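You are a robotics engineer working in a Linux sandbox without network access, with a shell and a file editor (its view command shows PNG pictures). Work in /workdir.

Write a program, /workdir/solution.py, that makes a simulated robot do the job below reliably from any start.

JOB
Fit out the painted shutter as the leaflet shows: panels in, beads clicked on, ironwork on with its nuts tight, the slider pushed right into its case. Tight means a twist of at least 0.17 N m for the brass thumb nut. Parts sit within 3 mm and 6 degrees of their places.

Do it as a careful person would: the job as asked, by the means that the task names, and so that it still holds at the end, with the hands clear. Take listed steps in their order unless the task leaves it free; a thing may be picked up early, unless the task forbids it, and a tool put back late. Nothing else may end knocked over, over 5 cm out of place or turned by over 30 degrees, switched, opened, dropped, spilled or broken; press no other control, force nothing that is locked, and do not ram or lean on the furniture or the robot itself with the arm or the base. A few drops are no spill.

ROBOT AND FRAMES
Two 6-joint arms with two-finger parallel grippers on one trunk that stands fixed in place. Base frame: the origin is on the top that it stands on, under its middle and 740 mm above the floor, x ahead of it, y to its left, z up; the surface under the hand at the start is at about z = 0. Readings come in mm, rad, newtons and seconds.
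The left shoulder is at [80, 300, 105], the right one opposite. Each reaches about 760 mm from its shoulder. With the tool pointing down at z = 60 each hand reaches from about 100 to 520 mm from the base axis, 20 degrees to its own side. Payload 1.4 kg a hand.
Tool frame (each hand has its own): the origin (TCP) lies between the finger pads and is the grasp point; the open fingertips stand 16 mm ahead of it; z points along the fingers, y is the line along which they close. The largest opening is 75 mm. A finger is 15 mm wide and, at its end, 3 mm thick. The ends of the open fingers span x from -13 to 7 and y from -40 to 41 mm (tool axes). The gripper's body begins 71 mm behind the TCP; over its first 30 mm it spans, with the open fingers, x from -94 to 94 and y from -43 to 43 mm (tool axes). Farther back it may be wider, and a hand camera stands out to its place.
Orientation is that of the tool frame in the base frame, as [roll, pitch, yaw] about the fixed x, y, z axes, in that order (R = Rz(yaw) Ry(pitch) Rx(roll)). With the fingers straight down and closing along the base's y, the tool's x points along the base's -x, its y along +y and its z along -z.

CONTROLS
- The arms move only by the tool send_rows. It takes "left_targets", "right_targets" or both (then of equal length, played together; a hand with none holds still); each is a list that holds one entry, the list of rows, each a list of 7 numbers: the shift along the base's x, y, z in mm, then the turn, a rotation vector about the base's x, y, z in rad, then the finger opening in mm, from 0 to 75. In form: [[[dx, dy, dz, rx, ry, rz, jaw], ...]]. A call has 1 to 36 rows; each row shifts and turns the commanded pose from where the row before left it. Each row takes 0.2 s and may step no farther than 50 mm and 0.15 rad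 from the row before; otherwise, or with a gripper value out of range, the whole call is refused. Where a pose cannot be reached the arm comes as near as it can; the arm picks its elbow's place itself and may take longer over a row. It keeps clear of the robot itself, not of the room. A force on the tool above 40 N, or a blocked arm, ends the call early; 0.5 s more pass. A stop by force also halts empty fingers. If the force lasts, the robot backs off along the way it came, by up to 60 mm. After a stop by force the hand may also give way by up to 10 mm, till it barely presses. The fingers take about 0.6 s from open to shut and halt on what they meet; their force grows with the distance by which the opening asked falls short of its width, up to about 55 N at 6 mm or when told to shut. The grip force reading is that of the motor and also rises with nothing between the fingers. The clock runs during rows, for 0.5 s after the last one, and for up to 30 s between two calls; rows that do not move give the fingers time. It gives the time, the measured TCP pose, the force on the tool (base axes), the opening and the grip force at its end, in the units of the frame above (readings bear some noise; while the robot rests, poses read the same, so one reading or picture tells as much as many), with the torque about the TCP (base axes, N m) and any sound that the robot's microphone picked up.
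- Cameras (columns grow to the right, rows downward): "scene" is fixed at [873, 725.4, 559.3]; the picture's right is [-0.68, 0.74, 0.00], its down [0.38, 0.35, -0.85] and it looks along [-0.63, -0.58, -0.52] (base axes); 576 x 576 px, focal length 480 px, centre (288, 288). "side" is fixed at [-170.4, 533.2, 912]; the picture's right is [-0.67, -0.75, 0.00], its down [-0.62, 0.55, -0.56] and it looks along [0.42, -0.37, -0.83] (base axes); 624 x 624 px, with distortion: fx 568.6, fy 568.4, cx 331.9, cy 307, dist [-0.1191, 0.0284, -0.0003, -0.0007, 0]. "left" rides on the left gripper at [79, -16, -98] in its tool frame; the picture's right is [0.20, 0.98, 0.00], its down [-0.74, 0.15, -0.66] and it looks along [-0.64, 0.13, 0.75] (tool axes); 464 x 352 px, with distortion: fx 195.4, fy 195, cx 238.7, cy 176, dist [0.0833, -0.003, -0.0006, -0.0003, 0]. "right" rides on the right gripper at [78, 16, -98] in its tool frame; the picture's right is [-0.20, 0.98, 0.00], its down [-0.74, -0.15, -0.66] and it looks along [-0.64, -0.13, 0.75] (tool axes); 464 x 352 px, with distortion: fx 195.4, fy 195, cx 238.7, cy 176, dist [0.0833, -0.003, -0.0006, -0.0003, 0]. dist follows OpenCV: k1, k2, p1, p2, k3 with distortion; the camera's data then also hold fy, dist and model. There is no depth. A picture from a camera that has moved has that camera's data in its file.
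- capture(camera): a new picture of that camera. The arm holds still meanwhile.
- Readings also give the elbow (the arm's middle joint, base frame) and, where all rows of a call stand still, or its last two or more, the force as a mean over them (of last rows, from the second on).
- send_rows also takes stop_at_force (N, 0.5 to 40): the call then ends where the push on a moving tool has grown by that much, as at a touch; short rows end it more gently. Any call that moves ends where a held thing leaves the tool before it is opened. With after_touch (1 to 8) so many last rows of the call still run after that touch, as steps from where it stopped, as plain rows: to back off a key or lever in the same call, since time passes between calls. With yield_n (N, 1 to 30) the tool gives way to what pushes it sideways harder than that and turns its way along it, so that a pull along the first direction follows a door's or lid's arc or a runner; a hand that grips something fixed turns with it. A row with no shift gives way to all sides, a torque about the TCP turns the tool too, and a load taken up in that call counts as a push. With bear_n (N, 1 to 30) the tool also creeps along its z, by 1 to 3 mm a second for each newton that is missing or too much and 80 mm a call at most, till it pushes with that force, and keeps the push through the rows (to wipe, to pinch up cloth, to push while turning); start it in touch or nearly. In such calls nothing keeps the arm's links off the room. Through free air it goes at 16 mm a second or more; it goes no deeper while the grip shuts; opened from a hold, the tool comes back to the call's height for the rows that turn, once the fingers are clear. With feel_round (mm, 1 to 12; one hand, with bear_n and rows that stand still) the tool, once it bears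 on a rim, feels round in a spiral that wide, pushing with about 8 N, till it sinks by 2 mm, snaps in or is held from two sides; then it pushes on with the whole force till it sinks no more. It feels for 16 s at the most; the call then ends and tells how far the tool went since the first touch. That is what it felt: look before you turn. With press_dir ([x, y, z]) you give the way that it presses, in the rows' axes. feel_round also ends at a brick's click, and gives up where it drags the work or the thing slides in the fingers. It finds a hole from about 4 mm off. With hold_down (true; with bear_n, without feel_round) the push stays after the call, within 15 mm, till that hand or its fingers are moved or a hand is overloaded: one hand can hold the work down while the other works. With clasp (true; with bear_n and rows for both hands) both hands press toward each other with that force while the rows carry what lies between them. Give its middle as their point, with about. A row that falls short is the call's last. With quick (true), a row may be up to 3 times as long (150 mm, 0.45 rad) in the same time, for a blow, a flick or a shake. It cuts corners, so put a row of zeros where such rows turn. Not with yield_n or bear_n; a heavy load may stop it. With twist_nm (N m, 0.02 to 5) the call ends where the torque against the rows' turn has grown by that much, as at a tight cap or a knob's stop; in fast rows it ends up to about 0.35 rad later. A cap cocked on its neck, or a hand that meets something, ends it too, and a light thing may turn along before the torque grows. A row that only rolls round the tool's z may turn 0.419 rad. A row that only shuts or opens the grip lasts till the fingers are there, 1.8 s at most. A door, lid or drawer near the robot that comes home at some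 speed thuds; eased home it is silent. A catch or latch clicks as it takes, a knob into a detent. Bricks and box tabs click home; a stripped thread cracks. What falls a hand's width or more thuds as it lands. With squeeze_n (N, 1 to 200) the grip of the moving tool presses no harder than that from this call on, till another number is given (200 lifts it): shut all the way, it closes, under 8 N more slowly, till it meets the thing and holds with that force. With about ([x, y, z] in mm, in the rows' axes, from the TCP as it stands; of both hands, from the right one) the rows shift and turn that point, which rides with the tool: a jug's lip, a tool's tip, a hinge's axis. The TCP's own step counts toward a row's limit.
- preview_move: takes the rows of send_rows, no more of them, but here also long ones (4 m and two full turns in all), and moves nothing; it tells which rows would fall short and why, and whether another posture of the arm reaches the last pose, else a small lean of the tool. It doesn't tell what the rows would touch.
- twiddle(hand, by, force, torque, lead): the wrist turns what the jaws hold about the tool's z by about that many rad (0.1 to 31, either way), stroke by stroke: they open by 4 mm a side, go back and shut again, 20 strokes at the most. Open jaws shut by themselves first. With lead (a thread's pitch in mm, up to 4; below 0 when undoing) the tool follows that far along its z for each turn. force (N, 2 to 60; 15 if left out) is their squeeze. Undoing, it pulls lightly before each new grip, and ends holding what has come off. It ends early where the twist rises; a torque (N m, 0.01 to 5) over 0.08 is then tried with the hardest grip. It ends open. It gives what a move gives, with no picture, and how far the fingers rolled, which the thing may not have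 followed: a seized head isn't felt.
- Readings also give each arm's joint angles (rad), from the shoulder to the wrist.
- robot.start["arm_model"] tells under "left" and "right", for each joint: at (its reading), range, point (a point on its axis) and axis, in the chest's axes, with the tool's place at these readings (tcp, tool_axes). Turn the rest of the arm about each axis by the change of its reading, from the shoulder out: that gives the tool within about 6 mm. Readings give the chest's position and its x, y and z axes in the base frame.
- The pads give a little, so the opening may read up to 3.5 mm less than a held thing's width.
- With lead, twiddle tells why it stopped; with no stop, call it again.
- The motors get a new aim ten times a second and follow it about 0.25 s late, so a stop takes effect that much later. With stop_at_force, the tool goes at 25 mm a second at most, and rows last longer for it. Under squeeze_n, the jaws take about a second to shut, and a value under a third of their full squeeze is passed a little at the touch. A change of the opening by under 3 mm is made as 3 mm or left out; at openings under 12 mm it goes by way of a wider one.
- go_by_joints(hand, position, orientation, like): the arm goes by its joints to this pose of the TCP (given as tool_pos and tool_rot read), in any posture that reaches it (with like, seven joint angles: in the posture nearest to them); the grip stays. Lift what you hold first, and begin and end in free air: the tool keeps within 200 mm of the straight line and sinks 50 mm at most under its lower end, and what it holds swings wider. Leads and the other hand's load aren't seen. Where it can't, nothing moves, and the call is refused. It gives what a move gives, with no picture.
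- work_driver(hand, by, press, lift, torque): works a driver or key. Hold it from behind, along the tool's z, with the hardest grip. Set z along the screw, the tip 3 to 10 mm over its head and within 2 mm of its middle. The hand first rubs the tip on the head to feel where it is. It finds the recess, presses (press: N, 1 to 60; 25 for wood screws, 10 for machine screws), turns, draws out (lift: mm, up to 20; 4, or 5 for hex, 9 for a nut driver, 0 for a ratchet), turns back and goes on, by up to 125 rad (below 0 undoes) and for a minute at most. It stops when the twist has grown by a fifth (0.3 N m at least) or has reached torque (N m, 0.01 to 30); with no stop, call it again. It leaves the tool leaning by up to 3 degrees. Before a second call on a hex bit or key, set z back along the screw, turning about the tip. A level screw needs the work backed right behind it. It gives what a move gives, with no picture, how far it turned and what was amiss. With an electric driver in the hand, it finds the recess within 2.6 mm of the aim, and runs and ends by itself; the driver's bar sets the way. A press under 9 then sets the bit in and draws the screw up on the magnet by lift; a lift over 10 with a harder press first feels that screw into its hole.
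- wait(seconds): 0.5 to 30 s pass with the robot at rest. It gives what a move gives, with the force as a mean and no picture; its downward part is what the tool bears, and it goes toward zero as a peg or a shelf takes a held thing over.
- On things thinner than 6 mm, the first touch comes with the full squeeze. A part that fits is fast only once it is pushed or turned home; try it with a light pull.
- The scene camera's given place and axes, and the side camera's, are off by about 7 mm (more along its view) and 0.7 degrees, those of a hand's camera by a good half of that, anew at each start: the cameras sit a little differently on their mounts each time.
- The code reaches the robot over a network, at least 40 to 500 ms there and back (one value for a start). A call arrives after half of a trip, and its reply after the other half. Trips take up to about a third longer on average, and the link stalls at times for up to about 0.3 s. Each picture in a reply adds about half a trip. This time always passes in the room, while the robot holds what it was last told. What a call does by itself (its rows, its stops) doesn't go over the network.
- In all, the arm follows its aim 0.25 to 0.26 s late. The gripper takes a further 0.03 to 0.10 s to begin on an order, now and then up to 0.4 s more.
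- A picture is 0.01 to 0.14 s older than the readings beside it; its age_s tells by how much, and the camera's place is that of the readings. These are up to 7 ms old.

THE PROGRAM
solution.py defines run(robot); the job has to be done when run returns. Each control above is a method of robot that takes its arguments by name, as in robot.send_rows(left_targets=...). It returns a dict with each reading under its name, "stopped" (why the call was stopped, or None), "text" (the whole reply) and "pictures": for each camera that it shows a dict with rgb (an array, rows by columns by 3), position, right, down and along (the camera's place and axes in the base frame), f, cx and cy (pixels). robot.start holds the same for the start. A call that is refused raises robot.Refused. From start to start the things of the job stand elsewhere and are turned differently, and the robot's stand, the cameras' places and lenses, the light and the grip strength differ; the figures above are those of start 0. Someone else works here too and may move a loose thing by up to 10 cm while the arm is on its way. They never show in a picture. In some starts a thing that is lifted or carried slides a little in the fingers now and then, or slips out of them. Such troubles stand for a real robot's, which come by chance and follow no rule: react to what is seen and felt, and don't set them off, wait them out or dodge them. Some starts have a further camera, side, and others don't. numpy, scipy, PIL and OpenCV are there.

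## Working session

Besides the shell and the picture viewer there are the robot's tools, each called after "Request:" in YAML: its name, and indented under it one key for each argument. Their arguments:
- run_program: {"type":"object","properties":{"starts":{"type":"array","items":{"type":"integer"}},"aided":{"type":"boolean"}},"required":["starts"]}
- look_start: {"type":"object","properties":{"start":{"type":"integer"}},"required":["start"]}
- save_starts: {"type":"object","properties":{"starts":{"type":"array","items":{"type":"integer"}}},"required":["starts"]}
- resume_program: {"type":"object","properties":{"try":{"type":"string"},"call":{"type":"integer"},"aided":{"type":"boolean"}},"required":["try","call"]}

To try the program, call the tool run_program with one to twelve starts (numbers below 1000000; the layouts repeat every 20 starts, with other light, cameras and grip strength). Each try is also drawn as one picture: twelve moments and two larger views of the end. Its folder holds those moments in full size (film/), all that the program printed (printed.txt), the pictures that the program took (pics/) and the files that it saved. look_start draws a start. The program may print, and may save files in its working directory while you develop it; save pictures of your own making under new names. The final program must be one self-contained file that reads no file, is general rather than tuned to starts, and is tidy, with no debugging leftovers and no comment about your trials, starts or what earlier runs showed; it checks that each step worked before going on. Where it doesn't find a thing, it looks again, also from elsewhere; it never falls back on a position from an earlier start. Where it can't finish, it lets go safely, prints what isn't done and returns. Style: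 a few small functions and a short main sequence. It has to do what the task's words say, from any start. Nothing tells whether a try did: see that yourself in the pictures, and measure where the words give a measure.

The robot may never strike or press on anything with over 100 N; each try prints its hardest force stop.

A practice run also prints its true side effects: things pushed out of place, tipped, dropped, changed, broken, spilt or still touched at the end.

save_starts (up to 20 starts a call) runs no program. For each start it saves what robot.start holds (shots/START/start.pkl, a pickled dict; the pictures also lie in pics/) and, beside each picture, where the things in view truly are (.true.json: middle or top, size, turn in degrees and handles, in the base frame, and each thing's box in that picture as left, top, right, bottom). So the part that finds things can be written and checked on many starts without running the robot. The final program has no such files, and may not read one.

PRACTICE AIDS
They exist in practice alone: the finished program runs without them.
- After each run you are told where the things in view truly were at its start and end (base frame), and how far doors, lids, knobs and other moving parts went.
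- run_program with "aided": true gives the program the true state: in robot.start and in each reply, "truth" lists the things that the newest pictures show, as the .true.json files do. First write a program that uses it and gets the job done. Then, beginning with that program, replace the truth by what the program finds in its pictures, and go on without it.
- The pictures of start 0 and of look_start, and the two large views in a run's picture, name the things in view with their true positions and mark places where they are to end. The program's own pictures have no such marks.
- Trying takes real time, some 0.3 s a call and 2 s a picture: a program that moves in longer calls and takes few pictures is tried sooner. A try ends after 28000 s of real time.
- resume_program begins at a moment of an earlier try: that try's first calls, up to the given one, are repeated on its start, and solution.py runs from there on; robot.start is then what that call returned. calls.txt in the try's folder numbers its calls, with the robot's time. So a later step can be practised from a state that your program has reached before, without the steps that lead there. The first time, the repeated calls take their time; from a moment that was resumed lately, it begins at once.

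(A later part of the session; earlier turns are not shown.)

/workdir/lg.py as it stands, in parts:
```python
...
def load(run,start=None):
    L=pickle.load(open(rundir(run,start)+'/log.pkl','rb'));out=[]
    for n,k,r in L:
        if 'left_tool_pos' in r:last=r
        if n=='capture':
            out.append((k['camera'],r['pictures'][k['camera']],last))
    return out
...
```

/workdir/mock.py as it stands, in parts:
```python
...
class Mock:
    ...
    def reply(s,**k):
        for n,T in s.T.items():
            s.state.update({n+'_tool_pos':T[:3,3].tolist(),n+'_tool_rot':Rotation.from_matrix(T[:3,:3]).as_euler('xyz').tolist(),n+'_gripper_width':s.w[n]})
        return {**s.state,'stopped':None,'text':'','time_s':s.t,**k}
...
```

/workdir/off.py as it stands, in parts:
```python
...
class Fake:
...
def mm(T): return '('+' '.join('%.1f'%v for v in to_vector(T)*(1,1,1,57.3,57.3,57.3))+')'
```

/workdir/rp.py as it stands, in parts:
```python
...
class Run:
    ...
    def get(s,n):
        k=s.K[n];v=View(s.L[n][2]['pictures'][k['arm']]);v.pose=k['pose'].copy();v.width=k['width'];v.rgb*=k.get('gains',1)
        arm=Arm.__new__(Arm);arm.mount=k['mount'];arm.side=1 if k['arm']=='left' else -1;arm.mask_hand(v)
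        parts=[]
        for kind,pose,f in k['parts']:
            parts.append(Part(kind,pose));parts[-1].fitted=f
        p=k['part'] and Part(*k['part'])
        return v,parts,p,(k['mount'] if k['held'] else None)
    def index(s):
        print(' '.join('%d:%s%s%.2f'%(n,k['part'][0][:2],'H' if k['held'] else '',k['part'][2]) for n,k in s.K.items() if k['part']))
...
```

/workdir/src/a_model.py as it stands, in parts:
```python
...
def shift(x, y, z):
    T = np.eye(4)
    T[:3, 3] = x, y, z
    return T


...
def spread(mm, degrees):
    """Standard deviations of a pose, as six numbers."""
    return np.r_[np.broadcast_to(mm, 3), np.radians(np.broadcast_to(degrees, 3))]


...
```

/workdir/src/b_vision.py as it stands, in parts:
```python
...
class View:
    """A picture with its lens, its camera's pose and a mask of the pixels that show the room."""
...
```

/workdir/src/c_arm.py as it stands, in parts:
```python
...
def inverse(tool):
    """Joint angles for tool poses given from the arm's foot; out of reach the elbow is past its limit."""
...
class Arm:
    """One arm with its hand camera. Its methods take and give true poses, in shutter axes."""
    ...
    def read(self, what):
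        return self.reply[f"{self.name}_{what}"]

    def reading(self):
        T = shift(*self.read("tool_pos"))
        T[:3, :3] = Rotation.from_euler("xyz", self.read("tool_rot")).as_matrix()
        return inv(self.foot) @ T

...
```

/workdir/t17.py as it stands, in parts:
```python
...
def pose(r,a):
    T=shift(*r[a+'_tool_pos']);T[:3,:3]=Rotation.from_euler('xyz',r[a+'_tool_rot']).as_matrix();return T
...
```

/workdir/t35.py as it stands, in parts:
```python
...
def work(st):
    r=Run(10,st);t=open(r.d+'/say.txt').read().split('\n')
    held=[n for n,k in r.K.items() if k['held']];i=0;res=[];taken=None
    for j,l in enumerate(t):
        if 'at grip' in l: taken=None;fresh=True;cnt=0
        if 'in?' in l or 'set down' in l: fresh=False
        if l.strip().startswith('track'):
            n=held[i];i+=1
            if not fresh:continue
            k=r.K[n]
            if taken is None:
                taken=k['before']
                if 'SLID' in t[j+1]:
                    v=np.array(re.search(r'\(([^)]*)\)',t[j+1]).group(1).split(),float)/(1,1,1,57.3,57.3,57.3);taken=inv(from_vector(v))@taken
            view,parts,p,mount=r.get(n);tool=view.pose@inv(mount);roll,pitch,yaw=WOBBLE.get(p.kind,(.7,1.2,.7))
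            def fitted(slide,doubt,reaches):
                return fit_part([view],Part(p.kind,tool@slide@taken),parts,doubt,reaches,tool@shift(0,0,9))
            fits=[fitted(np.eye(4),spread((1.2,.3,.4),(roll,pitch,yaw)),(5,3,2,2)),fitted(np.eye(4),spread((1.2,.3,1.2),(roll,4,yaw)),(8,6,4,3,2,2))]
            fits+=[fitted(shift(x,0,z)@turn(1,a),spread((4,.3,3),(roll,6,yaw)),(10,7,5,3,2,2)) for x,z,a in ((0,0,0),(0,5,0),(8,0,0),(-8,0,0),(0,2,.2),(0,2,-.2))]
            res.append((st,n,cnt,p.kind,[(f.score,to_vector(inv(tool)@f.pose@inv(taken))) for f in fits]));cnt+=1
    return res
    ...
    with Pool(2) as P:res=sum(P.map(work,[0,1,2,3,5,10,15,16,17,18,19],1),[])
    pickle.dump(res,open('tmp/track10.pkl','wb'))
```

View /workdir/v/a.png

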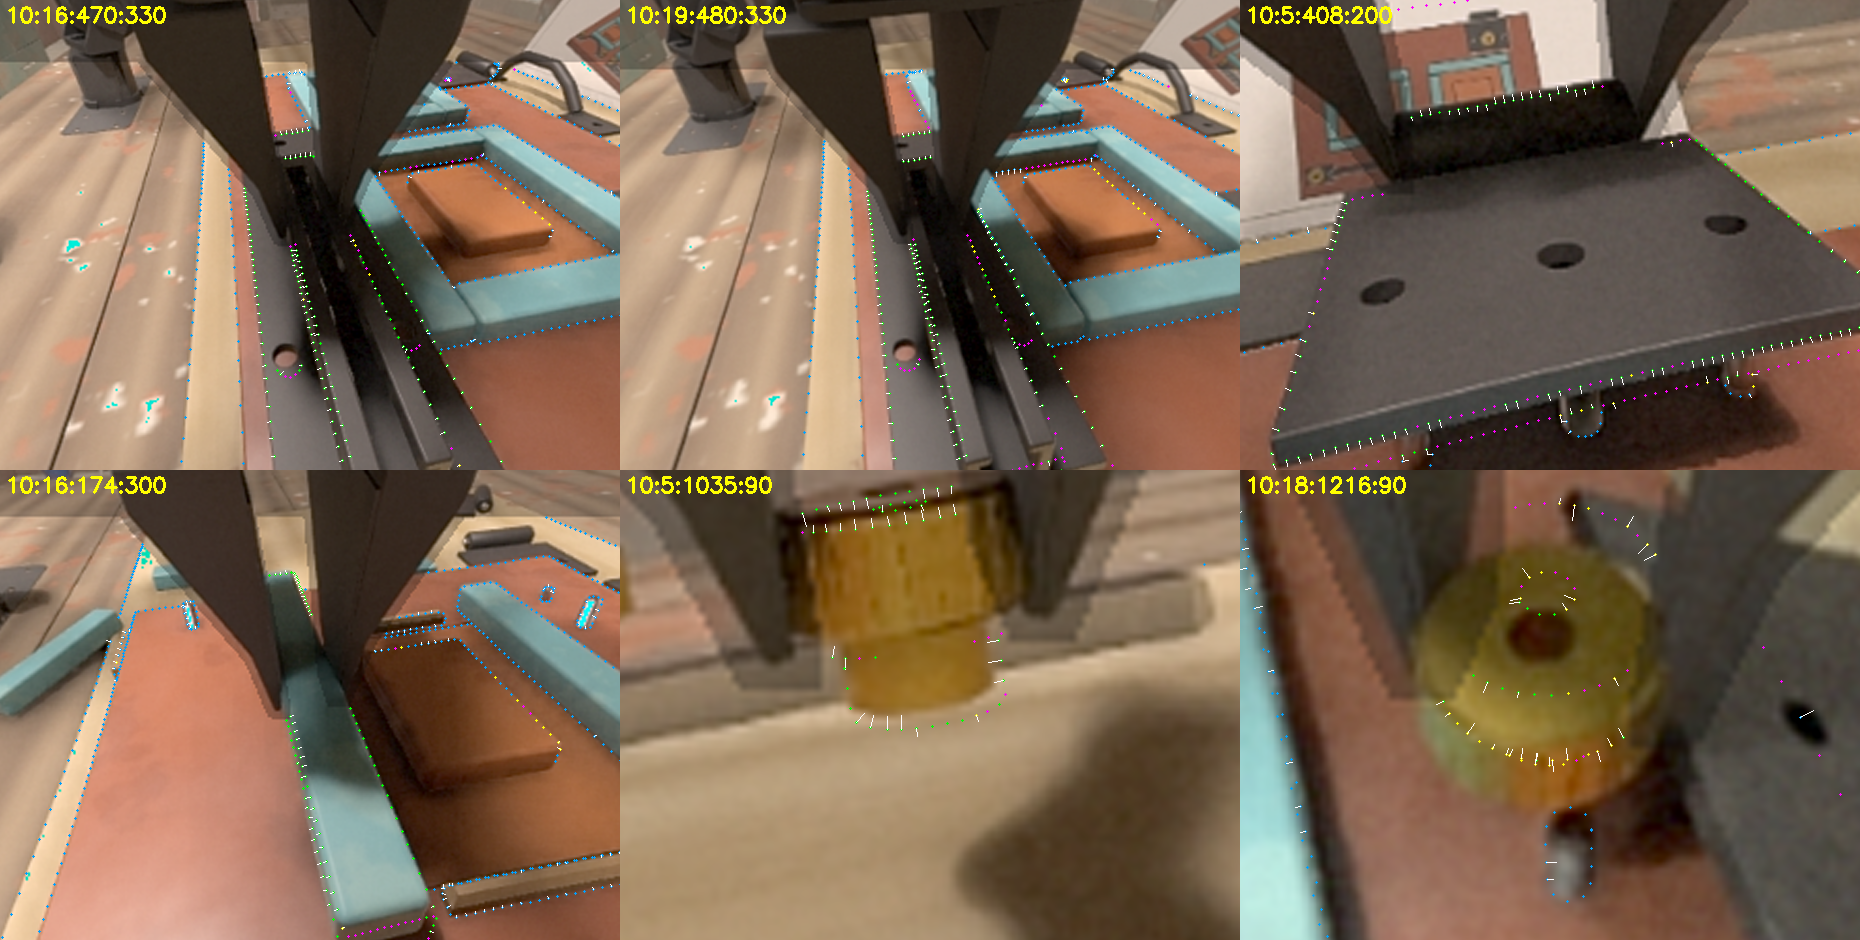

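```bash
cd /workdir && python - <<'E'
s=open('t35.py').read()
a=s.index("            fits=[fitted(np.eye(4)");b=s.index("            res.append")
s=s[:a]+"            fits=[fitted(shift(x,0,z),spread((1.2,.3,.6),(roll,1.5,yaw)),(5,3,2,2)) for x,z in ((0,0),(-2.2,0),(2.2,0),(0,2.2),(0,-2.2))]\n"+s[b:]
s=s.replace('track10.pkl','track10b.pkl');open('t35b.py','w').write(s)
E
export OMP_NUM_THREADS=1 OPENBLAS_NUM_THREADS=1; python t35b.py; cat > t36.py <<'E'
import pickle,numpy as np,collections
from numpy.linalg import norm
np.set_printoptions(precision=1,suppress=True)
res=pickle.load(open('tmp/track10.pkl','rb'));res2=pickle.load(open('tmp/track10b.pkl','rb'))
f=lambda s,v:'%.2f(%.1f %.1f %.0f°)'%(s,v[0],v[2],v[4]*57.3)
M=lambda x:x[0]-.03*norm(x[1][:3])-.5*norm(x[1][3:])
D=collections.defaultdict(list);far=0
for (st,n,c,kind,fits),r2 in zip(res,res2):
    b=max(r2[4],key=M);o=max(fits[2:],key=lambda x:x[0])
    if b[0]<.5:far+=1;b=max([b]+fits[2:],key=M)
    D[kind].append([b[0],b[1][0],b[1][2],b[1][4]*57.3])
    if norm(b[1][:3])>3 or b[0]<.42 or (o[0]>fits[0][0]+.15 and norm(o[1][:3])>3.5):print(st,n,c,kind,f(*fits[0]),'old',f(*o),'new',f(*b))
print(len(res),far)
np.set_printoptions(precision=2)
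for k,v in D.items():print(k,np.mean(v,0),np.std(v,0),np.min(v,0)[0].round(2))
E
python t36.py
```

```text
1 518 0 case 0.48(0.1 0.7 -0°) old 0.69(5.9 -0.1 -2°) new 0.67(0.1 2.7 -1°)
1 520 1 case 0.48(0.1 0.6 0°) old 0.66(5.9 -0.2 -2°) new 0.61(0.1 2.7 -1°)
1 576 0 handle 0.33(0.2 -0.1 0°) old 0.36(2.8 -0.5 -5°) new 0.40(-1.5 0.1 1°)
3 365 0 short bead 0.34(-1.6 -0.0 -0°) old 0.80(-2.8 0.2 -2°) new 0.79(-3.3 0.1 -1°)
5 182 2 long bead 0.39(-1.2 -0.1 1°) old 0.69(-0.9 -3.5 -3°) new 0.54(-1.5 -0.4 -0°)
5 408 1 hinge 0.28(1.3 -0.6 1°) old 0.57(-4.6 3.2 1°) new 0.78(-1.8 0.2 -0°)
5 413 2 hinge 0.30(1.3 -0.6 1°) old 0.58(-4.7 3.2 1°) new 0.73(-1.9 0.2 -0°)
5 1035 0 nut 0.49(-1.3 0.1 0°) old 0.82(-4.7 5.0 2°) new 0.60(-2.0 0.1 1°)
15 1630 1 nut 0.48(0.1 0.1 0°) old 0.64(-1.5 3.9 -2°) new 0.64(-0.6 2.2 -1°)
15 1726 0 nut 0.43(-0.0 0.0 0°) old 0.50(-3.0 4.1 4°) new 0.42(-0.1 0.1 1°)
16 174 1 long bead 0.21(-0.1 -0.1 -0°) old 0.55(-5.5 1.1 1°) new 0.66(-1.8 -0.0 0°)
16 176 2 long bead 0.20(-0.2 -0.1 -0°) old 0.59(-5.5 1.0 1°) new 0.66(-1.8 -0.1 0°)
16 470 0 case 0.23(-0.5 -0.6 -1°) old 0.61(8.6 -4.5 -2°) new 0.74(-2.3 -0.2 -0°)
16 472 1 case 0.21(-0.3 -0.7 -1°) old 0.64(10.5 -5.3 -3°) new 0.69(-2.2 -0.2 -0°)
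16 477 2 case 0.21(-0.3 -0.7 -1°) old 0.65(7.8 -4.7 -2°) new 0.69(-2.3 -0.2 -0°)
17 860 0 nut 0.47(-0.3 -0.0 -0°) old 0.74(-3.2 4.7 8°) new 0.74(-3.2 4.7 8°)
17 1710 0 slider 0.40(-0.3 0.0 -0°) old 0.58(-3.9 4.8 -0°) new 0.56(-1.2 2.5 -6°)
18 404 0 hinge 0.25(-0.2 -0.1 1°) old 0.56(-3.6 2.4 0°) new 0.56(-3.6 2.4 0°)
18 406 1 hinge 0.32(-0.3 0.3 0°) old 0.40(-2.3 4.0 -1°) new 0.31(-0.4 0.5 0°)
18 411 2 hinge 0.31(-0.1 0.1 0°) old 0.42(-3.2 2.8 -1°) new 0.31(-0.2 0.1 0°)
18 1216 0 nut 0.11(-0.1 -0.0 -0°) old 0.78(5.6 0.1 -1°) new 0.66(4.8 0.3 1°)
18 1218 1 nut 0.12(-0.2 0.0 -0°) old 0.79(5.1 0.7 -0°) new 0.58(4.7 0.4 1°)
18 1223 2 nut 0.23(-0.6 -0.0 -0°) old 0.78(5.2 0.8 -1°) new 0.59(4.7 0.4 1°)
18 1480 0 nut 0.39(-0.2 0.1 -0°) old 0.44(-1.5 2.5 -1°) new 0.39(-0.2 0.2 -0°)
19 241 0 short bead 0.46(-1.3 0.2 1°) old 0.70(-3.8 5.6 0°) new 0.53(-1.3 0.5 1°)
19 480 0 case 0.17(-0.5 -0.3 -0°) old 0.60(11.5 -5.2 -3°) new 0.77(-2.3 0.3 -0°)
19 482 1 case 0.14(-0.5 -0.3 -0°) old 0.66(7.6 -4.3 -2°) new 0.70(-2.3 0.2 0°)
19 486 2 case 0.18(-0.6 -0.2 -2°) old 0.65(8.2 -3.9 -4°) new 0.62(-2.0 0.4 -1°)
19 547 0 handle 0.40(1.3 0.3 -1°) old 0.62(0.6 4.1 -1°) new 0.59(0.5 2.7 -1°)
740 20
panel [ 0.73  0.07 -0.08 -0.07] [0.05 0.77 0.65 0.6 ] 0.61
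long bead [ 0.68 -0.7   0.04  0.08] [0.06 0.85 0.37 0.39] 0.51
short bead [ 0.78  0.04  0.03 -0.27] [0.04 0.59 0.45 0.37] 0.53
hinge [ 0.68 -0.39  0.12  0.2 ] [0.1  0.85 0.63 0.63] 0.31
case [ 0.69 -0.85  0.26 -0.04] [0.06 0.94 0.77 0.36] 0.53
handle [ 0.58  0.56  0.21 -0.09] [0.05 1.13 0.72 0.62] 0.4
nut [ 0.68 -0.15  0.22 -0.02] [0.08 0.9  0.67 0.83] 0.39
slider [ 0.7  -0.12 -0.06 -0.21] [0.1  0.61 0.96 1.65] 0.49
```

```bash
cd /workdir && cat > t38.py <<'E'
from rp import *
np.set_printoptions(precision=2)
for st in map(int,sys.argv[1:]):
    r=Run(10,st)
    for n,k in r.K.items():
        m=n
        while r.L[m][0]=='capture':m-=1
        a=Arm(Fake(r.L[0][2]),k['arm'],set());a.reply=r.L[m][2]
        j=np.delete(a.read('joint angles'),2);q=inverse(a.reading())
        if q[2]<-.45:
            v=View(r.L[n][2]['pictures'][k['arm']]);rd=inv(a.foot)@v.pose@inv(a.given_mount)
            print(st,n,k['arm'][0],k['part'][0][:3] if k['part'] else '',k['held'],'%.2f'%k['agreement'],j[1:4],q[1:4],'moved',mm(inv(a.reading())@rd),'age',r.L[n][2]['pictures'][k['arm']].get('age_s'),'F',a.read('force'),'OOR' if 'out of reach' in a.reply['text'] else '')
E
python t38.py 18 17 | cut -c1-170 | head -50
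```

```text
18 4 l  False 0.56 [0.49 1.   1.44] [ 0.49 -0.57 -0.13] moved (0.4 -0.0 -0.1 0.0 0.0 0.0) age 0.04 F [1.0, 0.3, 0.8] 
18 25 r  False 0.80 [0.52 0.95 1.48] [ 0.52 -0.62 -0.1 ] moved (-0.3 0.7 -0.1 -0.0 -0.1 -0.1) age 0.035 F [-1.0, -1.1, 0.0] 
18 28 r  False 0.79 [0.46 1.04 1.46] [ 0.46 -0.53 -0.11] moved (-0.0 0.2 -0.2 0.0 -0.1 -0.0) age 0.019 F [0.4, 1.2, 1.5] 
18 23 r  False 0.83 [0.5  0.98 1.49] [ 0.5  -0.59 -0.08] moved (-0.1 0.2 -0.1 0.1 -0.1 0.0) age 0.041 F [0.3, -0.4, 0.4] 
18 103 l lon False 0.29 [0.95 0.62 0.92] [ 0.95 -0.95 -0.65] moved (0.1 0.2 -0.1 0.1 0.1 0.0) age 0.048 F [-0.6, 1.7, 0.3] 
18 166 l lon False 0.62 [0.9  0.65 1.07] [ 0.91 -0.92 -0.5 ] moved (0.7 -0.4 -0.0 0.2 0.1 0.0) age 0.02 F [1.9, -2.2, 0.1] 
18 168 l lon False 0.59 [0.85 0.88 0.89] [ 0.86 -0.69 -0.68] moved (0.3 -0.0 -0.0 0.1 0.0 0.0) age 0.024 F [2.2, -2.4, 0.5] 
18 209 r lon True 0.77 [0.83 0.81 1.4 ] [ 0.83 -0.76 -0.17] moved (0.2 0.1 -0.5 0.1 -0.1 0.0) age 0.043 F [-0.7, -0.6, 0.0] 
18 211 r lon True 0.82 [0.83 0.85 1.38] [ 0.83 -0.72 -0.19] moved (-0.1 0.3 -0.4 0.0 -0.1 0.0) age 0.047 F [0.6, 0.0, 0.5] 
18 216 r lon True 0.83 [0.83 0.87 1.35] [ 0.83 -0.7  -0.22] moved (-0.2 0.0 -0.3 0.1 -0.1 0.1) age 0.018 F [-1.5, -0.7, 0.0] 
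18 230 r lon False 0.82 [0.8  0.77 1.45] [ 0.8  -0.8  -0.12] moved (0.0 0.1 -0.4 0.1 -0.2 0.1) age 0.02 F [1.6, 1.1, 1.5] 
18 275 l sho True 0.81 [0.67 1.04 1.31] [ 0.67 -0.54 -0.26] moved (0.3 0.2 -0.3 0.0 0.1 -0.0) age 0.046 F [-0.5, 0.6, -0.6] 
18 277 l sho True 0.81 [0.69 1.03 1.32] [ 0.69 -0.54 -0.25] moved (0.3 -0.1 -0.3 0.0 0.0 -0.0) age 0.05 F [0.0, -1.0, -0.1] 
18 279 l sho True 0.78 [0.69 1.06 1.29] [ 0.69 -0.51 -0.28] moved (0.3 -0.0 -0.2 0.1 0.1 0.0) age 0.021 F [-2.0, 1.6, -0.6] 
18 292 l sho False 0.83 [0.68 0.96 1.39] [ 0.68 -0.62 -0.18] moved (0.3 0.1 -0.2 0.1 0.1 -0.0) age 0.048 F [-1.3, 0.9, -0.2] 
18 393 l hin False 0.44 [0.75 0.93 1.42] [ 0.75 -0.64 -0.14] moved (0.4 -0.5 0.3 0.2 0.1 -0.1) age 0.036 F [2.2, 0.8, -0.2] OOR
18 395 l hin False 0.55 [0.77 1.   1.42] [ 0.77 -0.57 -0.15] moved (0.3 -0.2 -0.4 0.1 0.0 0.1) age 0.036 F [-0.1, -0.4, -0.1] 
18 404 l hin True 0.36 [0.84 0.72 1.26] [ 0.84 -0.85 -0.32] moved (0.0 -0.0 -0.2 0.1 0.1 -0.0) age 0.026 F [0.1, 0.7, -2.4] 
18 406 l hin True 0.46 [0.88 0.68 1.3 ] [ 0.88 -0.89 -0.27] moved (0.3 0.1 -0.3 0.1 -0.1 -0.0) age 0.04 F [-2.1, 1.4, -2.5] 
18 411 l hin True 0.48 [0.87 0.72 1.27] [ 0.87 -0.85 -0.3 ] moved (0.4 -0.1 -0.1 0.0 0.0 -0.0) age 0.022 F [-1.5, 0.3, -1.8] 
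18 422 l hin True 0.36 [0.9  0.68 1.31] [ 0.9  -0.9  -0.26] moved (0.4 -0.1 -0.1 0.1 -0.0 -0.0) age 0.02 F [1.5, -1.1, -1.9] 
18 424 l hin True 0.45 [0.9  0.66 1.32] [ 0.9  -0.92 -0.25] moved (0.3 -0.2 -0.2 0.1 0.1 0.0) age 0.047 F [1.8, -0.9, -0.9] 
18 429 l hin True 0.44 [0.88 0.7  1.28] [ 0.88 -0.86 -0.29] moved (0.3 0.1 -0.2 0.1 0.0 -0.0) age 0.036 F [-1.6, -0.1, -2.6] 
18 442 l hin True 0.44 [0.89 0.68 1.31] [ 0.89 -0.9  -0.26] moved (0.5 0.2 -0.2 0.0 0.1 -0.1) age 0.048 F [-1.7, 2.4, -2.1] 
18 444 l hin True 0.49 [0.89 0.67 1.31] [ 0.89 -0.9  -0.26] moved (0.3 0.1 -0.6 0.0 0.1 -0.1) age 0.029 F [1.7, -1.9, -1.1] 
18 449 l hin True 0.45 [0.88 0.71 1.29] [ 0.88 -0.86 -0.29] moved (0.4 -0.1 0.1 0.2 0.0 -0.0) age 0.027 F [2.7, -1.4, -1.7] 
18 466 l hin False 0.41 [0.85 0.62 1.36] [ 0.85 -0.96 -0.21] moved (0.3 -0.1 0.3 0.1 -0.0 0.0) age 0.02 F [2.6, -0.4, 0.5] 
18 469 r hin False 0.72 [0.65 1.03 1.3 ] [ 0.65 -0.55 -0.27] moved (-0.3 0.3 -0.3 0.1 -0.2 0.0) age 0.021 F [-1.5, -0.6, -1.0] 
18 473 r hin False 0.73 [0.64 1.02 1.31] [ 0.64 -0.55 -0.27] moved (-0.1 -0.0 -0.1 0.1 0.0 0.0) age 0.026 F [1.6, 1.3, 0.8] 
18 476 r hin False 0.69 [0.65 1.03 1.3 ] [ 0.65 -0.54 -0.27] moved (-0.0 0.0 -0.5 0.0 -0.1 0.0) age 0.047 F [1.1, 1.0, 0.4] 
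18 480 r hin False 0.68 [0.63 1.04 1.29] [ 0.63 -0.53 -0.28] moved (-0.3 0.2 -0.3 0.1 -0.0 -0.0) age 0.018 F [-2.2, -1.6, -1.7] 
18 496 l hin True 0.39 [0.83 0.74 1.24] [ 0.83 -0.82 -0.33] moved (0.4 0.1 -0.2 0.1 0.1 0.0) age 0.045 F [2.4, -1.3, -1.3] 
18 498 l hin True 0.38 [0.83 0.77 1.23] [ 0.83 -0.8  -0.34] moved (0.5 -0.2 0.1 0.1 0.0 0.0) age 0.035 F [2.3, -0.9, -0.5] 
18 503 l hin True 0.32 [0.84 0.79 1.21] [ 0.84 -0.78 -0.36] moved (0.2 -0.3 -0.1 0.1 0.1 0.0) age 0.03 F [-0.6, 1.0, 4.5] 
18 516 l hin True 0.27 [0.81 0.84 1.17] [ 0.82 -0.74 -0.4 ] moved (0.3 -0.1 0.2 0.1 0.0 0.0) age 0.046 F [2.9, -1.3, -1.7] 
18 521 l hin True 0.31 [0.85 0.73 1.24] [ 0.85 -0.83 -0.33] moved (0.5 0.1 0.0 0.2 0.0 -0.0) age 0.047 F [-1.3, 1.7, -2.2] 
18 525 l hin True 0.31 [0.81 0.84 1.17] [ 0.81 -0.73 -0.4 ] moved (-0.1 -0.1 -0.2 0.1 0.0 0.0) age 0.029 F [1.7, -0.8, -1.3] 
18 537 r hin False 0.79 [0.7  0.95 1.34] [ 0.69 -0.62 -0.23] moved (-0.2 0.0 -0.5 0.0 -0.1 -0.0) age 0.023 F [-2.2, -1.6, -0.2] 
18 539 r hin False 0.75 [0.63 1.06 1.24] [ 0.63 -0.51 -0.34] moved (-0.1 0.3 0.1 -0.0 0.0 -0.0) age 0.043 F [1.6, 0.6, -0.8] 
18 541 r hin False 0.82 [0.7  0.93 1.35] [ 0.7  -0.65 -0.22] moved (-0.1 0.3 0.1 0.1 -0.1 0.2) age 0.027 F [-2.1, -1.0, -1.0] 
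18 544 l hin False 0.26 [0.9  0.67 1.13] [ 0.9  -0.9  -0.44] moved (0.3 0.2 -0.2 0.2 0.1 0.0) age 0.041 F [-1.5, 1.1, -1.4] 
18 549 l hin False 0.28 [0.76 0.8  1.2 ] [ 0.76 -0.77 -0.37] moved (0.3 0.1 -0.1 0.1 0.1 0.0) age 0.047 F [-0.2, 0.6, 0.0] 
18 555 l  False 0.77 [0.45 1.03 1.45] [ 0.45 -0.54 -0.13] moved (0.1 0.1 -0.0 -0.0 -0.0 0.1) age 0.019 F [0.4, 1.4, 0.3] OOR
18 575 r  False 0.77 [0.43 1.08 1.46] [ 0.43 -0.49 -0.11] moved (-0.4 0.1 -0.0 0.1 -0.1 0.0) age 0.027 F [-0.8, 0.2, 0.6] 
18 578 r  False 0.86 [0.45 1.04 1.48] [ 0.45 -0.53 -0.09] moved (-0.2 0.0 0.0 0.0 -0.2 0.0) age 0.045 F [-0.6, -2.4, -0.4] 
18 590 l  False 0.79 [0.45 1.03 1.45] [ 0.45 -0.54 -0.12] moved (0.4 -0.2 0.1 0.1 -0.1 -0.0) age 0.033 F [1.2, 1.5, 0.4] OOR
18 609 r  False 0.73 [0.42 1.11 1.46] [ 0.42 -0.46 -0.11] moved (-0.4 -0.2 -0.5 0.1 -0.1 0.0) age 0.027 F [-1.6, -0.5, -0.4] 
18 611 r  False 0.86 [0.45 1.04 1.48] [ 0.45 -0.52 -0.09] moved (-0.2 0.2 -0.4 0.0 -0.1 0.0) age 0.022 F [0.7, 1.1, 1.3] 
18 624 l  False 0.76 [0.45 1.04 1.45] [ 0.44 -0.52 -0.13] moved (0.1 0.1 -0.4 0.0 0.0 0.1) age 0.03 F [-1.6, -0.2, -1.4] OOR
18 645 r  False 0.76 [0.41 1.12 1.45] [ 0.41 -0.45 -0.12] moved (-0.4 0.4 -0.1 0.0 -0.2 -0.0) age 0.029 F [0.7, 0.6, 0.9] Traceback (most recent call last):
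  File "/workdir/t38.py", line 12, in <module>
    print(st,n,k['arm'][0],k['part'][0][:3] if k['part'] else '',k['held'],'%.2f'%k['agreement'],j[1:4],q[1:4],'moved',mm(inv(a.reading())@rd),'age',r.L[n][2]['pictures'][k['arm']].get('age_s'),'F',a.read('force'),'OOR' if 'out of reach' in a.reply['text'] else '')
    ~~~~~^^^^^^^^^^^^^^^^^^^^^^^^^^^^^^^^^^^^^^^^^^^^^^^^^^^^^^^^^^^^^^^^^^^^^^^^^^^^^^^^^^^^^^^^^^^^^^^^^^^^^^^^^^^^^^^^^^^^^^^^^^^^^^^^^^^^^^^^^^^^^^^^^^^^^^^^^^^^^^^^^^^^^^^^^^^^^^^^^^^^^^^^^^^^^^^^^^^^^^^^^^^^^^^^^^^^^^^^^^^^^^^^^^^^^^^^^^^^^^^^^^^^^^^^^^^^^^^^
BrokenPipeError: [Errno 32] Broken pipe
```

```bash
cd /workdir && cat t31.py t32.py t33.py t34.py | cut -c1-260
```

```text
from rp import *
import multiprocessing as mp
def job(st):
    r=Run(10,st);out=[];weak=np.diag(spread(12,3)**2);rng=np.random.default_rng(0)
    arms={a:Arm(Fake(r.L[0][2]),a,set()) for a in('left','right')}
    hist={a:[] for a in arms}
    for n,(c,k,rep) in enumerate(r.L):
        if c!='capture':
            for a in arms:hist[a].append(np.delete(rep[a+'_joint angles'],2))
            last=rep;continue
        if n not in r.K or n>1000 or st==11 and n>630:continue
        K=r.K[n];a=K['arm'];v,parts,p,mount=r.get(n)
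        if p: parts=parts+[Part(p.kind,v.pose@inv(mount)@p.pose if mount is not None else p.pose)]
        reading=inv(arms[a].foot)@View(rep['pictures'][a]).pose@inv(arms[a].given_mount)
        p0=v.pose.copy();best=None;tcp=adjoint(inv(K['mount']))
        for t in range(25):
            v.pose=p0@from_vector(tcp@(rng.normal(size=6)*spread(7,1.2))*(t>0))
            cov,ag=fit_camera(v,p0,weak,parts,(12,8,5,3,2,2) if t else (3,2,2,2))
            if best is None or ag>best[0]+.02:best=(ag,v.pose.copy(),cov)
            if best[0]>.6:break
        out.append(dict(n=n,arm=a,reading=reading,pose=best[1],cov=best[2],ag=best[0],ag0=K['agreement'],p0=p0,mount=K['mount'],held=K['held'] and p.kind,hist=np.array(hist[a][-8:]),force=last[a+'_force'],moment=last[a+'_moment']))
    return st,out
with mp.Pool(2) as P: D=dict(P.map(job,[18,17,2,3,16,19,15,10,1,5,0,11],1))
pickle.dump(D,open('tmp/looks10.pkl','wb'))
for st,out in D.items():
    for o in out:
        if o['ag']>o['ag0']+.12:print(st,o['arm'][0],o['n'],'%.2f->%.2f'%(o['ag0'],o['ag']),((o['pose']-o['p0'])@inv(o['mount']))[:3,3],np.degrees(to_vector(o['mount']@inv(o['p0'])@o['pose']@inv(o['mount']))[3:]),inverse(o['reading']))
from off import *
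from scipy.optimize import least_squares
D=pickle.load(open('tmp/looks10.pkl','rb'))
def torques(a):
    """gravity torques per joint, roughly, in units of their largest values"""
    T=[turn(2,a[0])@shift(20,0,105)];T.append(T[-1]@turn(1,a[1])@shift(0,0,264));T.append(T[-1]@turn(1,a[2])@shift(245,0,60))
    T.append(T[-1]@turn(1,a[3])@shift(0,0,-74));T.append(T[-1]@turn(0,a[4]));return T
def prep(o):
    a=inverse(o['reading']);o['a']=a;F=forward(a)
    o['J']=np.array([to_vector(inv(F)@forward(a+d)) for d in np.eye(6)*1e-5]).T/1e-5
    o['tool']=o['pose']@inv(o['mount']);A=adjoint(o['mount']);o['C']=A@o['cov']@A.T
    d=np.diff(o['hist'],axis=0)*(1,1,1,-1,-1,-1)*(1,1,1,1,1,1);d[:,3]*=-1
    s=np.zeros(6)
    for step in d:s=np.clip(s+step/.006,-1,1)
    o['dir']=s
    return o
def base(o):
    a=o['a'];up,fo,ha=np.sin(a[1]),np.cos(a[1]+a[2]),np.sin(a[1:4].sum())
    return [(j,1,2.5) for j in range(1,5)]+[(5,1,5),(1,up,.8),(1,fo,.8),(2,fo,.8),(3,ha,.8),(4,np.sin(a[4]),.8)]
def fit(O,feat,local=spread(.8,.2)):
    Fs=[feat(o) for o in O];sig=np.r_[spread(30,5),spread(1,.3),np.radians([f[2] for f in Fs[0]])]
    B=[]
    for F in Fs:
        b=np.zeros((6,len(F)))
        for i,(j,v,_) in enumerate(F):b[j,i]=v
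        B.append(b)
    o=O[0];S=o['tool']@inv(o['reading']);S=spot(*np.mean([(o['tool']-o['reading'])[:3,3] for o in O],0)*(1,1,0));sig[:6]=spread((30,30,5),(1,1,3.5))
    W=[np.linalg.cholesky(inv(o['C']+np.diag(local**2))).T for o in O]
    e=np.zeros(len(sig));w=np.ones(len(O))
    for it in range(7):
        H=np.diag(sig**-2.);g=-H@e;res=[];Js=[]
        for o,b,Wi,wi in zip(O,B,W,w):
            a=o['a']+b@e[12:];F=forward(a);T=F@inv(forward(o['a']))@o['reading']@from_vector(e[6:12])
            r=to_vector(inv(S@from_vector(e[:6])@T)@o['tool']);J=np.c_[adjoint(inv(T)),np.eye(6),o['J']@b]
            res.append(r);Js.append(J);H=H+wi*(Wi@J).T@(Wi@J);g=g+wi*(Wi@J).T@Wi@r
        e=e+np.linalg.solve(H,g);chi=np.array([norm(Wi@r)**2 for Wi,r in zip(W,res)])
        if it>1:w=1/(1+chi/25)
    return e,np.array(res),chi,np.sqrt(np.diag(inv(H)))
S={(st,a):[prep(o) for o in out if o['arm']==a and o['ag']>.58] for st,out in D.items() for a in('left','right')}
if __name__=='__main__':
  M={'base':base,
   'dir':lambda o:base(o)+[(j,o['dir'][j],.3) for j in range(6)],
   'scale':lambda o:base(o)+[(j,o['a'][j],1) for j in range(6)],
   'sin1':lambda o:base(o)+[(j,f(o['a'][j]),1) for j in range(6) for f in(np.sin,np.cos)],
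   'sin2':lambda o:base(o)+[(j,f(2*o['a'][j]),1) for j in range(6) for f in(np.sin,np.cos)],
   'lash':lambda o:base(o)+[(3,np.tanh(o['a'][1:4].sum()/.05),.5),(4,np.tanh(o['a'][4]/.05),.5)]}
  print(' '*12,list(M))
  for k,O in S.items():
    s='%2d %s %3d '%(k[0],k[1][0],len(O))
    for name,f in M.items():
        e,res,chi,_=fit(O,f);s+=' | %4.1f %4.1f'%(np.median(chi),np.percentile(chi,90))
    print(s)
from t32 import *
np.set_printoptions(precision=2)
for k,O in S.items():
    e,res,chi,_=fit(O,base);j=0
    for o,r,c in zip(O,res,chi):
        if c>22:
            j+=1
            if k==(18,'left') and j%2:continue
            W=inv(o['C']+np.diag(spread(.5,.1)**2));J=o['J']
            one=[(r@W@r-(J[:,i]@W@r)**2/(J[:,i]@W@J[:,i]),i,np.degrees(J[:,i]@W@r/(J[:,i]@W@J[:,i]))) for i in range(6)]
            print(k[0],k[1][0],o['n'],'%.2f'%o['ag'],'chi %.0f'%(r@W@r),'left %.0f j%d %.1f'%min(one),o['a'],'pitch %.2f'%o['a'][1:4].sum(),(o['tool'][:3,:3]@r[:3]).round(1))
from t32 import *
np.set_printoptions(precision=1)
for k in [(18,'left'),(1,'left')]:
    O=S[k];e,res,chi,_=fit(O,base);fx,fy=frame_truth(k[0]);print(k,fx,fy,e[:3],np.degrees(e[12:]))
    foot=shift(60,300 if k[1]=='left' else -300,0);rows=[]
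    for o,r,c in zip(O,res,chi):
        err=(shift(fx,fy,0)@o['tool']-foot@o['reading'])[:3,3];d=o['tool'][:3,:3]@r[:3]
        rows.append((o['a'][2],o['n'],round(c),o['a'],'err',err,'res',d,np.degrees(o['tool'][:3,:3]@r[3:])))
    rows.sort(key=lambda r:r[0])
    for r in (rows[:44:2] if k[0]==18 else rows[:7]):print(*r[1:])
```

```bash
cd /workdir && python t34.py | sed 's/  */ /g' | cut -c1-150
```

```text
(18, 'left') 327.0 115.0 [20.8 -4.5 -7.4] [-0.1 -0.4 6.4 -1.3 1.4 0.3 0.8 -0.3 -1.2 -0.4]
752 237 [-0.8 0.9 -0.9 -0.5 0.4 0.7] err [ -6.2 13.5 -19.5] res [-11.8 -5.3 0.4] [-0.1 0.2 -1.1]
424 388 [-0.6 0.9 -0.9 -0.2 -0.3 -0.9] err [-14.9 11.7 -12.9] res [-15.5 -5. -0.5] [-0.1 0.7 -1. ]
444 312 [-0.6 0.9 -0.9 -0.3 -0.3 -0.9] err [ -8.7 7.1 -16.7] res [-9.7 -9.7 -4.2] [-0.2 1.4 -1.9]
442 327 [-0.7 0.9 -0.9 -0.3 -0.3 -0.9] err [-13.6 12.5 -11.8] res [-14.4 -4.4 0.3] [-0.1 0.5 -0.9]
449 303 [-0.6 0.9 -0.9 -0.3 -0.3 -0.9] err [-12.9 12.1 -12.5] res [-13.7 -4.7 -0.4] [-0. 0.6 -1. ]
521 204 [-0.6 0.9 -0.8 -0.3 -0.3 -0.9] err [-10.6 13.1 -12.7] res [-11.3 -3.5 0.4] [-0.1 0.4 -0.8]
496 173 [-0.7 0.8 -0.8 -0.3 -0.3 -0.9] err [ -9.8 15.7 -12.5] res [-10.7 -1.4 1. ] [ 0.2 0.3 -0.6]
1000 24 [-1.1 0.9 -0.8 -0.1 0. -1.9] err [ 16. 24.8 -14.2] res [ 3.7 -0.7 -0.4] [-0.4 0.4 0.3]
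549 110 [-0.6 0.8 -0.8 -0.4 0. 0. ] err [ -6.8 12.5 -11.5] res [-7.1 -2.9 1.6] [-0. 0.4 -0.8]
516 56 [-0.7 0.8 -0.7 -0.4 -0.3 -0.9] err [ -4.8 17.2 -14.3] res [-5.8 -0.1 -0.9] [-0.1 0.3 -0.3]
393 49 [ 0.3 0.7 -0.6 -0.1 -0.3 -1.9] err [ -2.7 -13.4 -11.9] res [-0.8 -7.6 -4.1] [-0.1 0.4 -0.8]
292 6 [-0.9 0.7 -0.6 -0.2 -0. 0.8] err [ 6.1 19.7 -7. ] res [1. 1.2 0.7] [ 0. -0.2 -0.1]
4 2 [ 0.6 0.5 -0.6 -0.1 0. 0. ] err [ 2.6 -14.1 -6.2] res [0.9 0.4 0.3] [0.2 0.2 0.3]
555 5 [ 0.6 0.4 -0.5 -0.1 0.2 1.1] err [ 4.7 -15.6 -8.7] res [ 1.7 -1. 0.3] [ 0. -0.3 -0. ]
277 5 [-0.9 0.7 -0.5 -0.3 0. 0.8] err [ 6. 19.7 -6.8] res [0.6 1. 0.8] [ 0.1 -0.2 -0.2]
275 4 [-0.9 0.7 -0.5 -0.3 0. 0.8] err [ 6.2 19.6 -7.3] res [0.8 0.9 0.6] [ 0.1 -0.1 -0.2]
782 4 [ 0.6 0.4 -0.5 -0.1 0.2 1.1] err [ 3.5 -14.7 -7.9] res [ 0.6 -0.3 0.7] [ 0. -0.5 0.1]
279 5 [-0.9 0.7 -0.5 -0.3 -0. 0.8] err [ 6.1 19.4 -6.5] res [0.6 0.8 0.9] [ 0.1 -0.2 -0.2]
483 5 [ 0.4 0.6 -0.4 -0.4 0.3 1.2] err [ -1. -10.9 -10.3] res [-1.4 -1.6 -0. ] [0.4 0.1 0.3]
7 5 [ 0.1 0.3 -0.3 -0.2 -0. 0. ] err [-1.3 -3.9 -5. ] res [ 1.8 -0.8 -0.2] [ 0.1 0.3 -0.1]
101 6 [-0.9 0.5 -0.3 -0.3 0. -0.7] err [ 6.9 20.2 -6.4] res [ 1.4 -0.4 1. ] [ 0.1 0. -0.3]
737 1 [ 0.1 0.2 -0.3 -0.2 0.2 1.1] err [-1.9 -3.7 -6.6] res [ 0.4 -0.1 0.6] [-0.1 0.2 0.1]
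(1, 'left') 327.0 15.0 [-8.2 9.3 0.5] [ 0.3 -0.1 -3.5 -1.8 0.8 0.3 0.2 -0.1 -0.9 -1. ]
461 44 [ 0.3 1. -1. -0.1 0. 0. ] err [0.7 0.9 0. ] res [ 1.9 -5.4 -0.4] [-0.6 -0.2 -0.7]
246 5 [-1.1 0.9 -1. -0.2 0.4 1. ] err [-10.6 -9.4 -3.6] res [ 1.2 0.1 -1.2] [0.1 0.1 0.1]
226 2 [-1.1 0.9 -0.9 -0.2 0.5 1. ] err [-12.8 -9.6 -2.5] res [-0.9 -0.3 0. ] [-0.1 0. -0. ]
228 1 [-1.1 0.9 -0.9 -0.2 0.5 1. ] err [-12. -8.9 -2.4] res [-0.3 0.4 0.4] [-0.1 -0. 0.1]
411 3 [-0. 0.9 -0.8 -0.1 0. -0. ] err [-0.1 0.5 0.9] res [ 1.2 -1.4 0.5] [ 0.1 0.2 -0.2]
232 2 [-1.1 0.9 -0.8 -0.3 0.5 1. ] err [-11.4 -9.1 -3.5] res [ 0.3 0. -0.8] [0.1 0. 0.2]
90 4 [-0.9 0.8 -0.8 -0.1 -0.1 -0.6] err [-9.5 -9. -1.6] res [-1. -1.1 0.3] [ 0.2 -0. -0.1]
```

```bash
cd /workdir && python - <<'E'
from off import *
D=pickle.load(open('tmp/looks10.pkl','rb'))
for st,out in D.items():
    a=np.array([o['ag0'] for o in out]);print(st,len(a),np.percentile(100*a,[2,10,50]),(a<.55).sum(),(a<.6).sum(),end=' | ')
    print(' '.join('%d%s:%.2f>%.2f/%.0f'%(o['n'],o['arm'][0],o['ag0'],o['ag'],norm(((o['pose']-o['p0'])@inv(o['mount']))[:3,3])) for o in out if o['ag0']<.55))
E
```

```text
18 260 [20.5 43.7 75.8] 40 51 | 17l:0.51>0.55/2 70l:0.40>0.55/3 103l:0.29>0.44/14 393l:0.44>0.67/7 395l:0.55>0.69/7 404l:0.36>0.56/14 406l:0.46>0.61/14 411l:0.48>0.74/17 422l:0.36>0.49/9 424l:0.45>0.68/18 429l:0.44>0.52/14 442l:0.44>0.68/17 444l:0.49>0.61/16 449l:0.45>0.71/16 466l:0.41>0.49/14 496l:0.39>0.71/13 498l:0.38>0.64/11 503l:0.32>0.58/10 516l:0.27>0.71/7 521l:0.31>0.66/13 525l:0.31>0.61/12 544l:0.26>0.36/8 549l:0.28>0.74/8 569l:0.44>0.53/1 604l:0.42>0.50/1 639l:0.46>0.54/1 660l:-0.08>0.10/19 674l:0.46>0.53/1 710l:0.46>0.51/1 752l:0.13>0.61/14 816l:-0.05>0.16/16 831l:0.43>0.52/1 864l:0.41>0.52/1 884l:0.30>0.60/21 889l:0.15>0.75/9 893l:0.19>0.47/8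 898l:0.16>0.73/10 903r:0.45>0.47/1 905r:0.39>0.43/13 945l:0.33>0.77/7
17 247 [31.2 47.1 72.7] 36 43 | 3l:0.44>0.47/2 10l:0.52>0.68/5 18l:0.51>0.55/4 36l:0.45>0.51/1 38l:0.36>0.41/1 71l:0.48>0.64/3 73l:0.43>0.69/3 385r:0.55>0.60/6 418l:0.41>0.51/1 420l:0.47>0.49/1 429l:0.30>0.51/6 431l:0.28>0.42/5 433l:0.31>0.41/3 446l:0.37>0.40/0 448l:0.40>0.45/2 453l:0.38>0.39/0 464l:0.29>0.40/5 467l:0.34>0.42/2 470l:0.37>0.38/0 482l:0.39>0.41/0 485l:0.34>0.47/4 490l:0.38>0.40/0 501l:0.40>0.44/1 504l:0.37>0.42/1 509l:0.42>0.44/0 556r:0.48>0.58/9 576r:0.48>0.55/19 605r:0.45>0.60/12 643r:0.49>0.51/1 707r:0.49>0.55/38 775r:0.53>0.53/0 805r:0.47>0.50/0 821r:0.48>0.48/0 850r:0.30>0.72/15 852r:0.30>0.68/8 860r:0.47>0.47/0
2 136 [50.8 60.7 72.9] 6 10 | 241l:0.21>0.23/15 402r:0.52>0.55/6 404r:0.52>0.53/0 437l:0.53>0.58/1 553l:0.49>0.67/18 555l:0.42>0.62/22
3 138 [45.2 64.  76.5] 6 7 | 92l:0.40>0.44/17 94l:0.45>0.52/25 127l:0.43>0.43/0 129l:0.49>0.51/1 400l:0.51>0.52/2 402l:0.45>0.49/1
16 163 [48.3 56.8 76.3] 9 27 | 15l:0.42>0.45/3 36l:0.36>0.36/0 397l:0.43>0.50/3 399l:0.48>0.51/4 407l:0.53>0.57/0 409l:0.54>0.54/0 414l:0.51>0.51/1 429l:0.52>0.72/3 830r:0.53>0.54/1
19 162 [54.8 63.1 74.2] 4 9 | 398l:0.55>0.56/1 403l:0.54>0.54/1 449r:0.50>0.50/1 725r:0.54>0.54/0
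15 126 [59.5 67.5 78.8] 2 3 | 15l:0.54>0.56/1 94l:0.47>0.49/1
10 129 [51.5 65.6 76.9] 4 9 | 15l:0.51>0.52/2 77l:0.48>0.63/1 199r:0.50>0.61/11 352l:0.52>0.61/6
1 147 [51.3 58.2 73.7] 7 20 | 184r:0.54>0.58/3 251r:0.53>0.56/4 413l:0.53>0.69/1 461l:0.25>0.61/6 466l:0.55>0.68/1 470l:0.32>0.42/3 472l:0.37>0.39/1
5 132 [49.  65.1 75.7] 6 9 | 38l:0.54>0.55/1 40l:0.49>0.50/1 392r:0.37>0.40/3 394r:0.38>0.42/4 408r:0.53>0.54/0 413r:0.49>0.51/0
0 152 [40. 56. 73.] 14 25 | 3l:0.43>0.44/1 16l:0.37>0.38/1 36l:0.47>0.50/0 38l:0.40>0.41/0 343l:0.45>0.56/6 345l:0.38>0.47/3 353l:0.47>0.52/2 355l:0.50>0.50/0 357l:0.51>0.51/1 494l:0.50>0.67/18 939l:0.51>0.64/2 966l:0.46>0.57/5 982l:0.40>0.70/5 991l:0.49>0.59/3
11 110 [59.2 68.1 78.2] 0 3 | 
```

```bash
cd /workdir && awk '/^slider/{p=1} p' runs/010_start10/say.txt | sed -e 's/-0\.0\b/0/g; s/\b0\.0\b/0/g; s/  */ /g' | cut -c1-170 | grep -v "confirm\|track" | head -30
```

```text
slider 1317 right tilt 0 cost 0 (184.9 -316.4 9.0 0 0 -90.0) -> (-93.0 -150.0 40.5 0 0 -90.0)
 at grip (0 0 0.5 0.4 -0.1 0.1) width 14.9 (-0.3 -0.9 -0.5 0.5 0 0)
 TROUBLE 1326 it slipped out of the fingers F[ 1.6 -0.4 1. ] w0.0 row 4: the held thing left the tool
 locate 0.70 1333 slider 3 0.70 0.11 0.11 0.01 (181.3 -297.3 14.1 63.7 -62.4 -71.9)
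slider 1333 right tilt 15 cost 2.9 (181.3 -297.3 14.1 63.7 -62.4 -71.9) -> (90.0 -243.8 10.1 0 20.4 178.9)
 at grip (-0.6 -0.5 0.8 -0.1 -0.2 0.1) width 14.9 (-0.5 -0.5 0.8 0 -0.2 0.1)
 set down 1349 (-0.9 1.4 15.8 -2.1 -0.2 -0.8) F[0.3 0. 5.7] w14.9 row 1: FORCE
 TROUBLE 1349 it cannot be set down there F[0.3 0. 5.7] w14.9 row 1: FORCE
 set down 1357 (0.8 -1.0 -0.4 0.2 0.2 0.1) F[0.5 0.2 8.1] w14.9 
 locate 0.58 1368 slider 3 0.58 0.16 0.16 0.58 (89.9 -257.7 13.5 0.1 -117.5 -136.2)
slider 1368 right tilt 15 cost 2.8 (89.9 -257.7 13.5 0.1 -117.5 -136.2) -> (0 -243.8 10.1 0 20.4 178.9)
 at grip (0.6 0.6 0.7 0.1 0 0.1) width 14.9 (-0.6 0.6 0.4 0.1 0 0.1)
 at grip (-0.5 0.5 0.4 0.1 0 -0.1) width 14.9 (-0.5 0.5 0.4 0.1 0 -0.1)
 set down 1385 (-1.3 1.2 15.4 -1.5 -0.5 -1.0) F[ 1.3 -1.8 7.1] w14.9 row 1: FORCE
 TROUBLE 1385 it cannot be set down there F[ 1.3 -1.8 7.1] w14.9 row 1: FORCE
 set down 1393 (-0.6 -0.9 -0.4 0 0.1 0.1) F[0.2 0. 6.8] w14.9 
 locate 0.59 1404 slider 3 0.58 0.03 0.20 0.59 (89.4 -223.8 13.4 82.3 0.2 -0.2)
slider 1404 right tilt 15 cost 2.9 (89.4 -223.8 13.4 82.3 0.2 -0.2) -> (0 -283.8 10.1 0 20.4 178.9)
 at grip (0 0.3 1.0 -0.3 -0.1 0.1) width 14.9 (0.1 0.1 1.0 -0.1 -0.1 0.1)
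 set down 1420 (-1.9 0.5 15.8 -2.2 0.2 -1.1) F[ 3. -3.1 7.6] w14.8 row 1: FORCE
 TROUBLE 1420 it cannot be set down there F[ 3. -3.1 7.6] w14.8 row 1: FORCE
 set down 1428 (0.3 0.5 -1.3 0.1 0.2 0.3) F[-1.8 0.3 -1.5] w14.9 row 1: FORCE
 locate 0.65 1438 slider 3 0.65 0.07 0.16 0.65 (90.0 -263.8 13.5 82.5 -0.3 -0.4)
slider 1438 right tilt 15 cost 2.8 (90.0 -263.8 13.5 82.5 -0.3 -0.4) -> (87.3 -282.7 10.1 6.3 15.3 134.3)
 at grip (-0.8 -0.4 0.7 -0.1 0.1 0.1) width 14.9 (-0.5 -0.1 0.8 0 0 0.1)
 set down 1450 (-0.5 -0.8 -1.0 -0.3 0.2 -0.1) F[-0.5 -0.1 1.3] w14.9 
 locate 0.64 1460 slider 3 0.64 0.11 0.22 0.64 (87.6 -282.1 8.8 0.3 0.5 134.1)
slider 1460 right tilt 0 cost 0 (87.6 -282.1 8.8 0.3 0.5 134.1) -> (-93.0 -150.0 40.5 0 0 -90.0)
 at grip (-0.1 -0.3 0.8 0 0 0) width 14.9 (0.7 -0.5 1.2 0.1 -0.1 0)
 hover 1479 (112.6 0.6 0.4 -0.2 -0.1 0.2)
```

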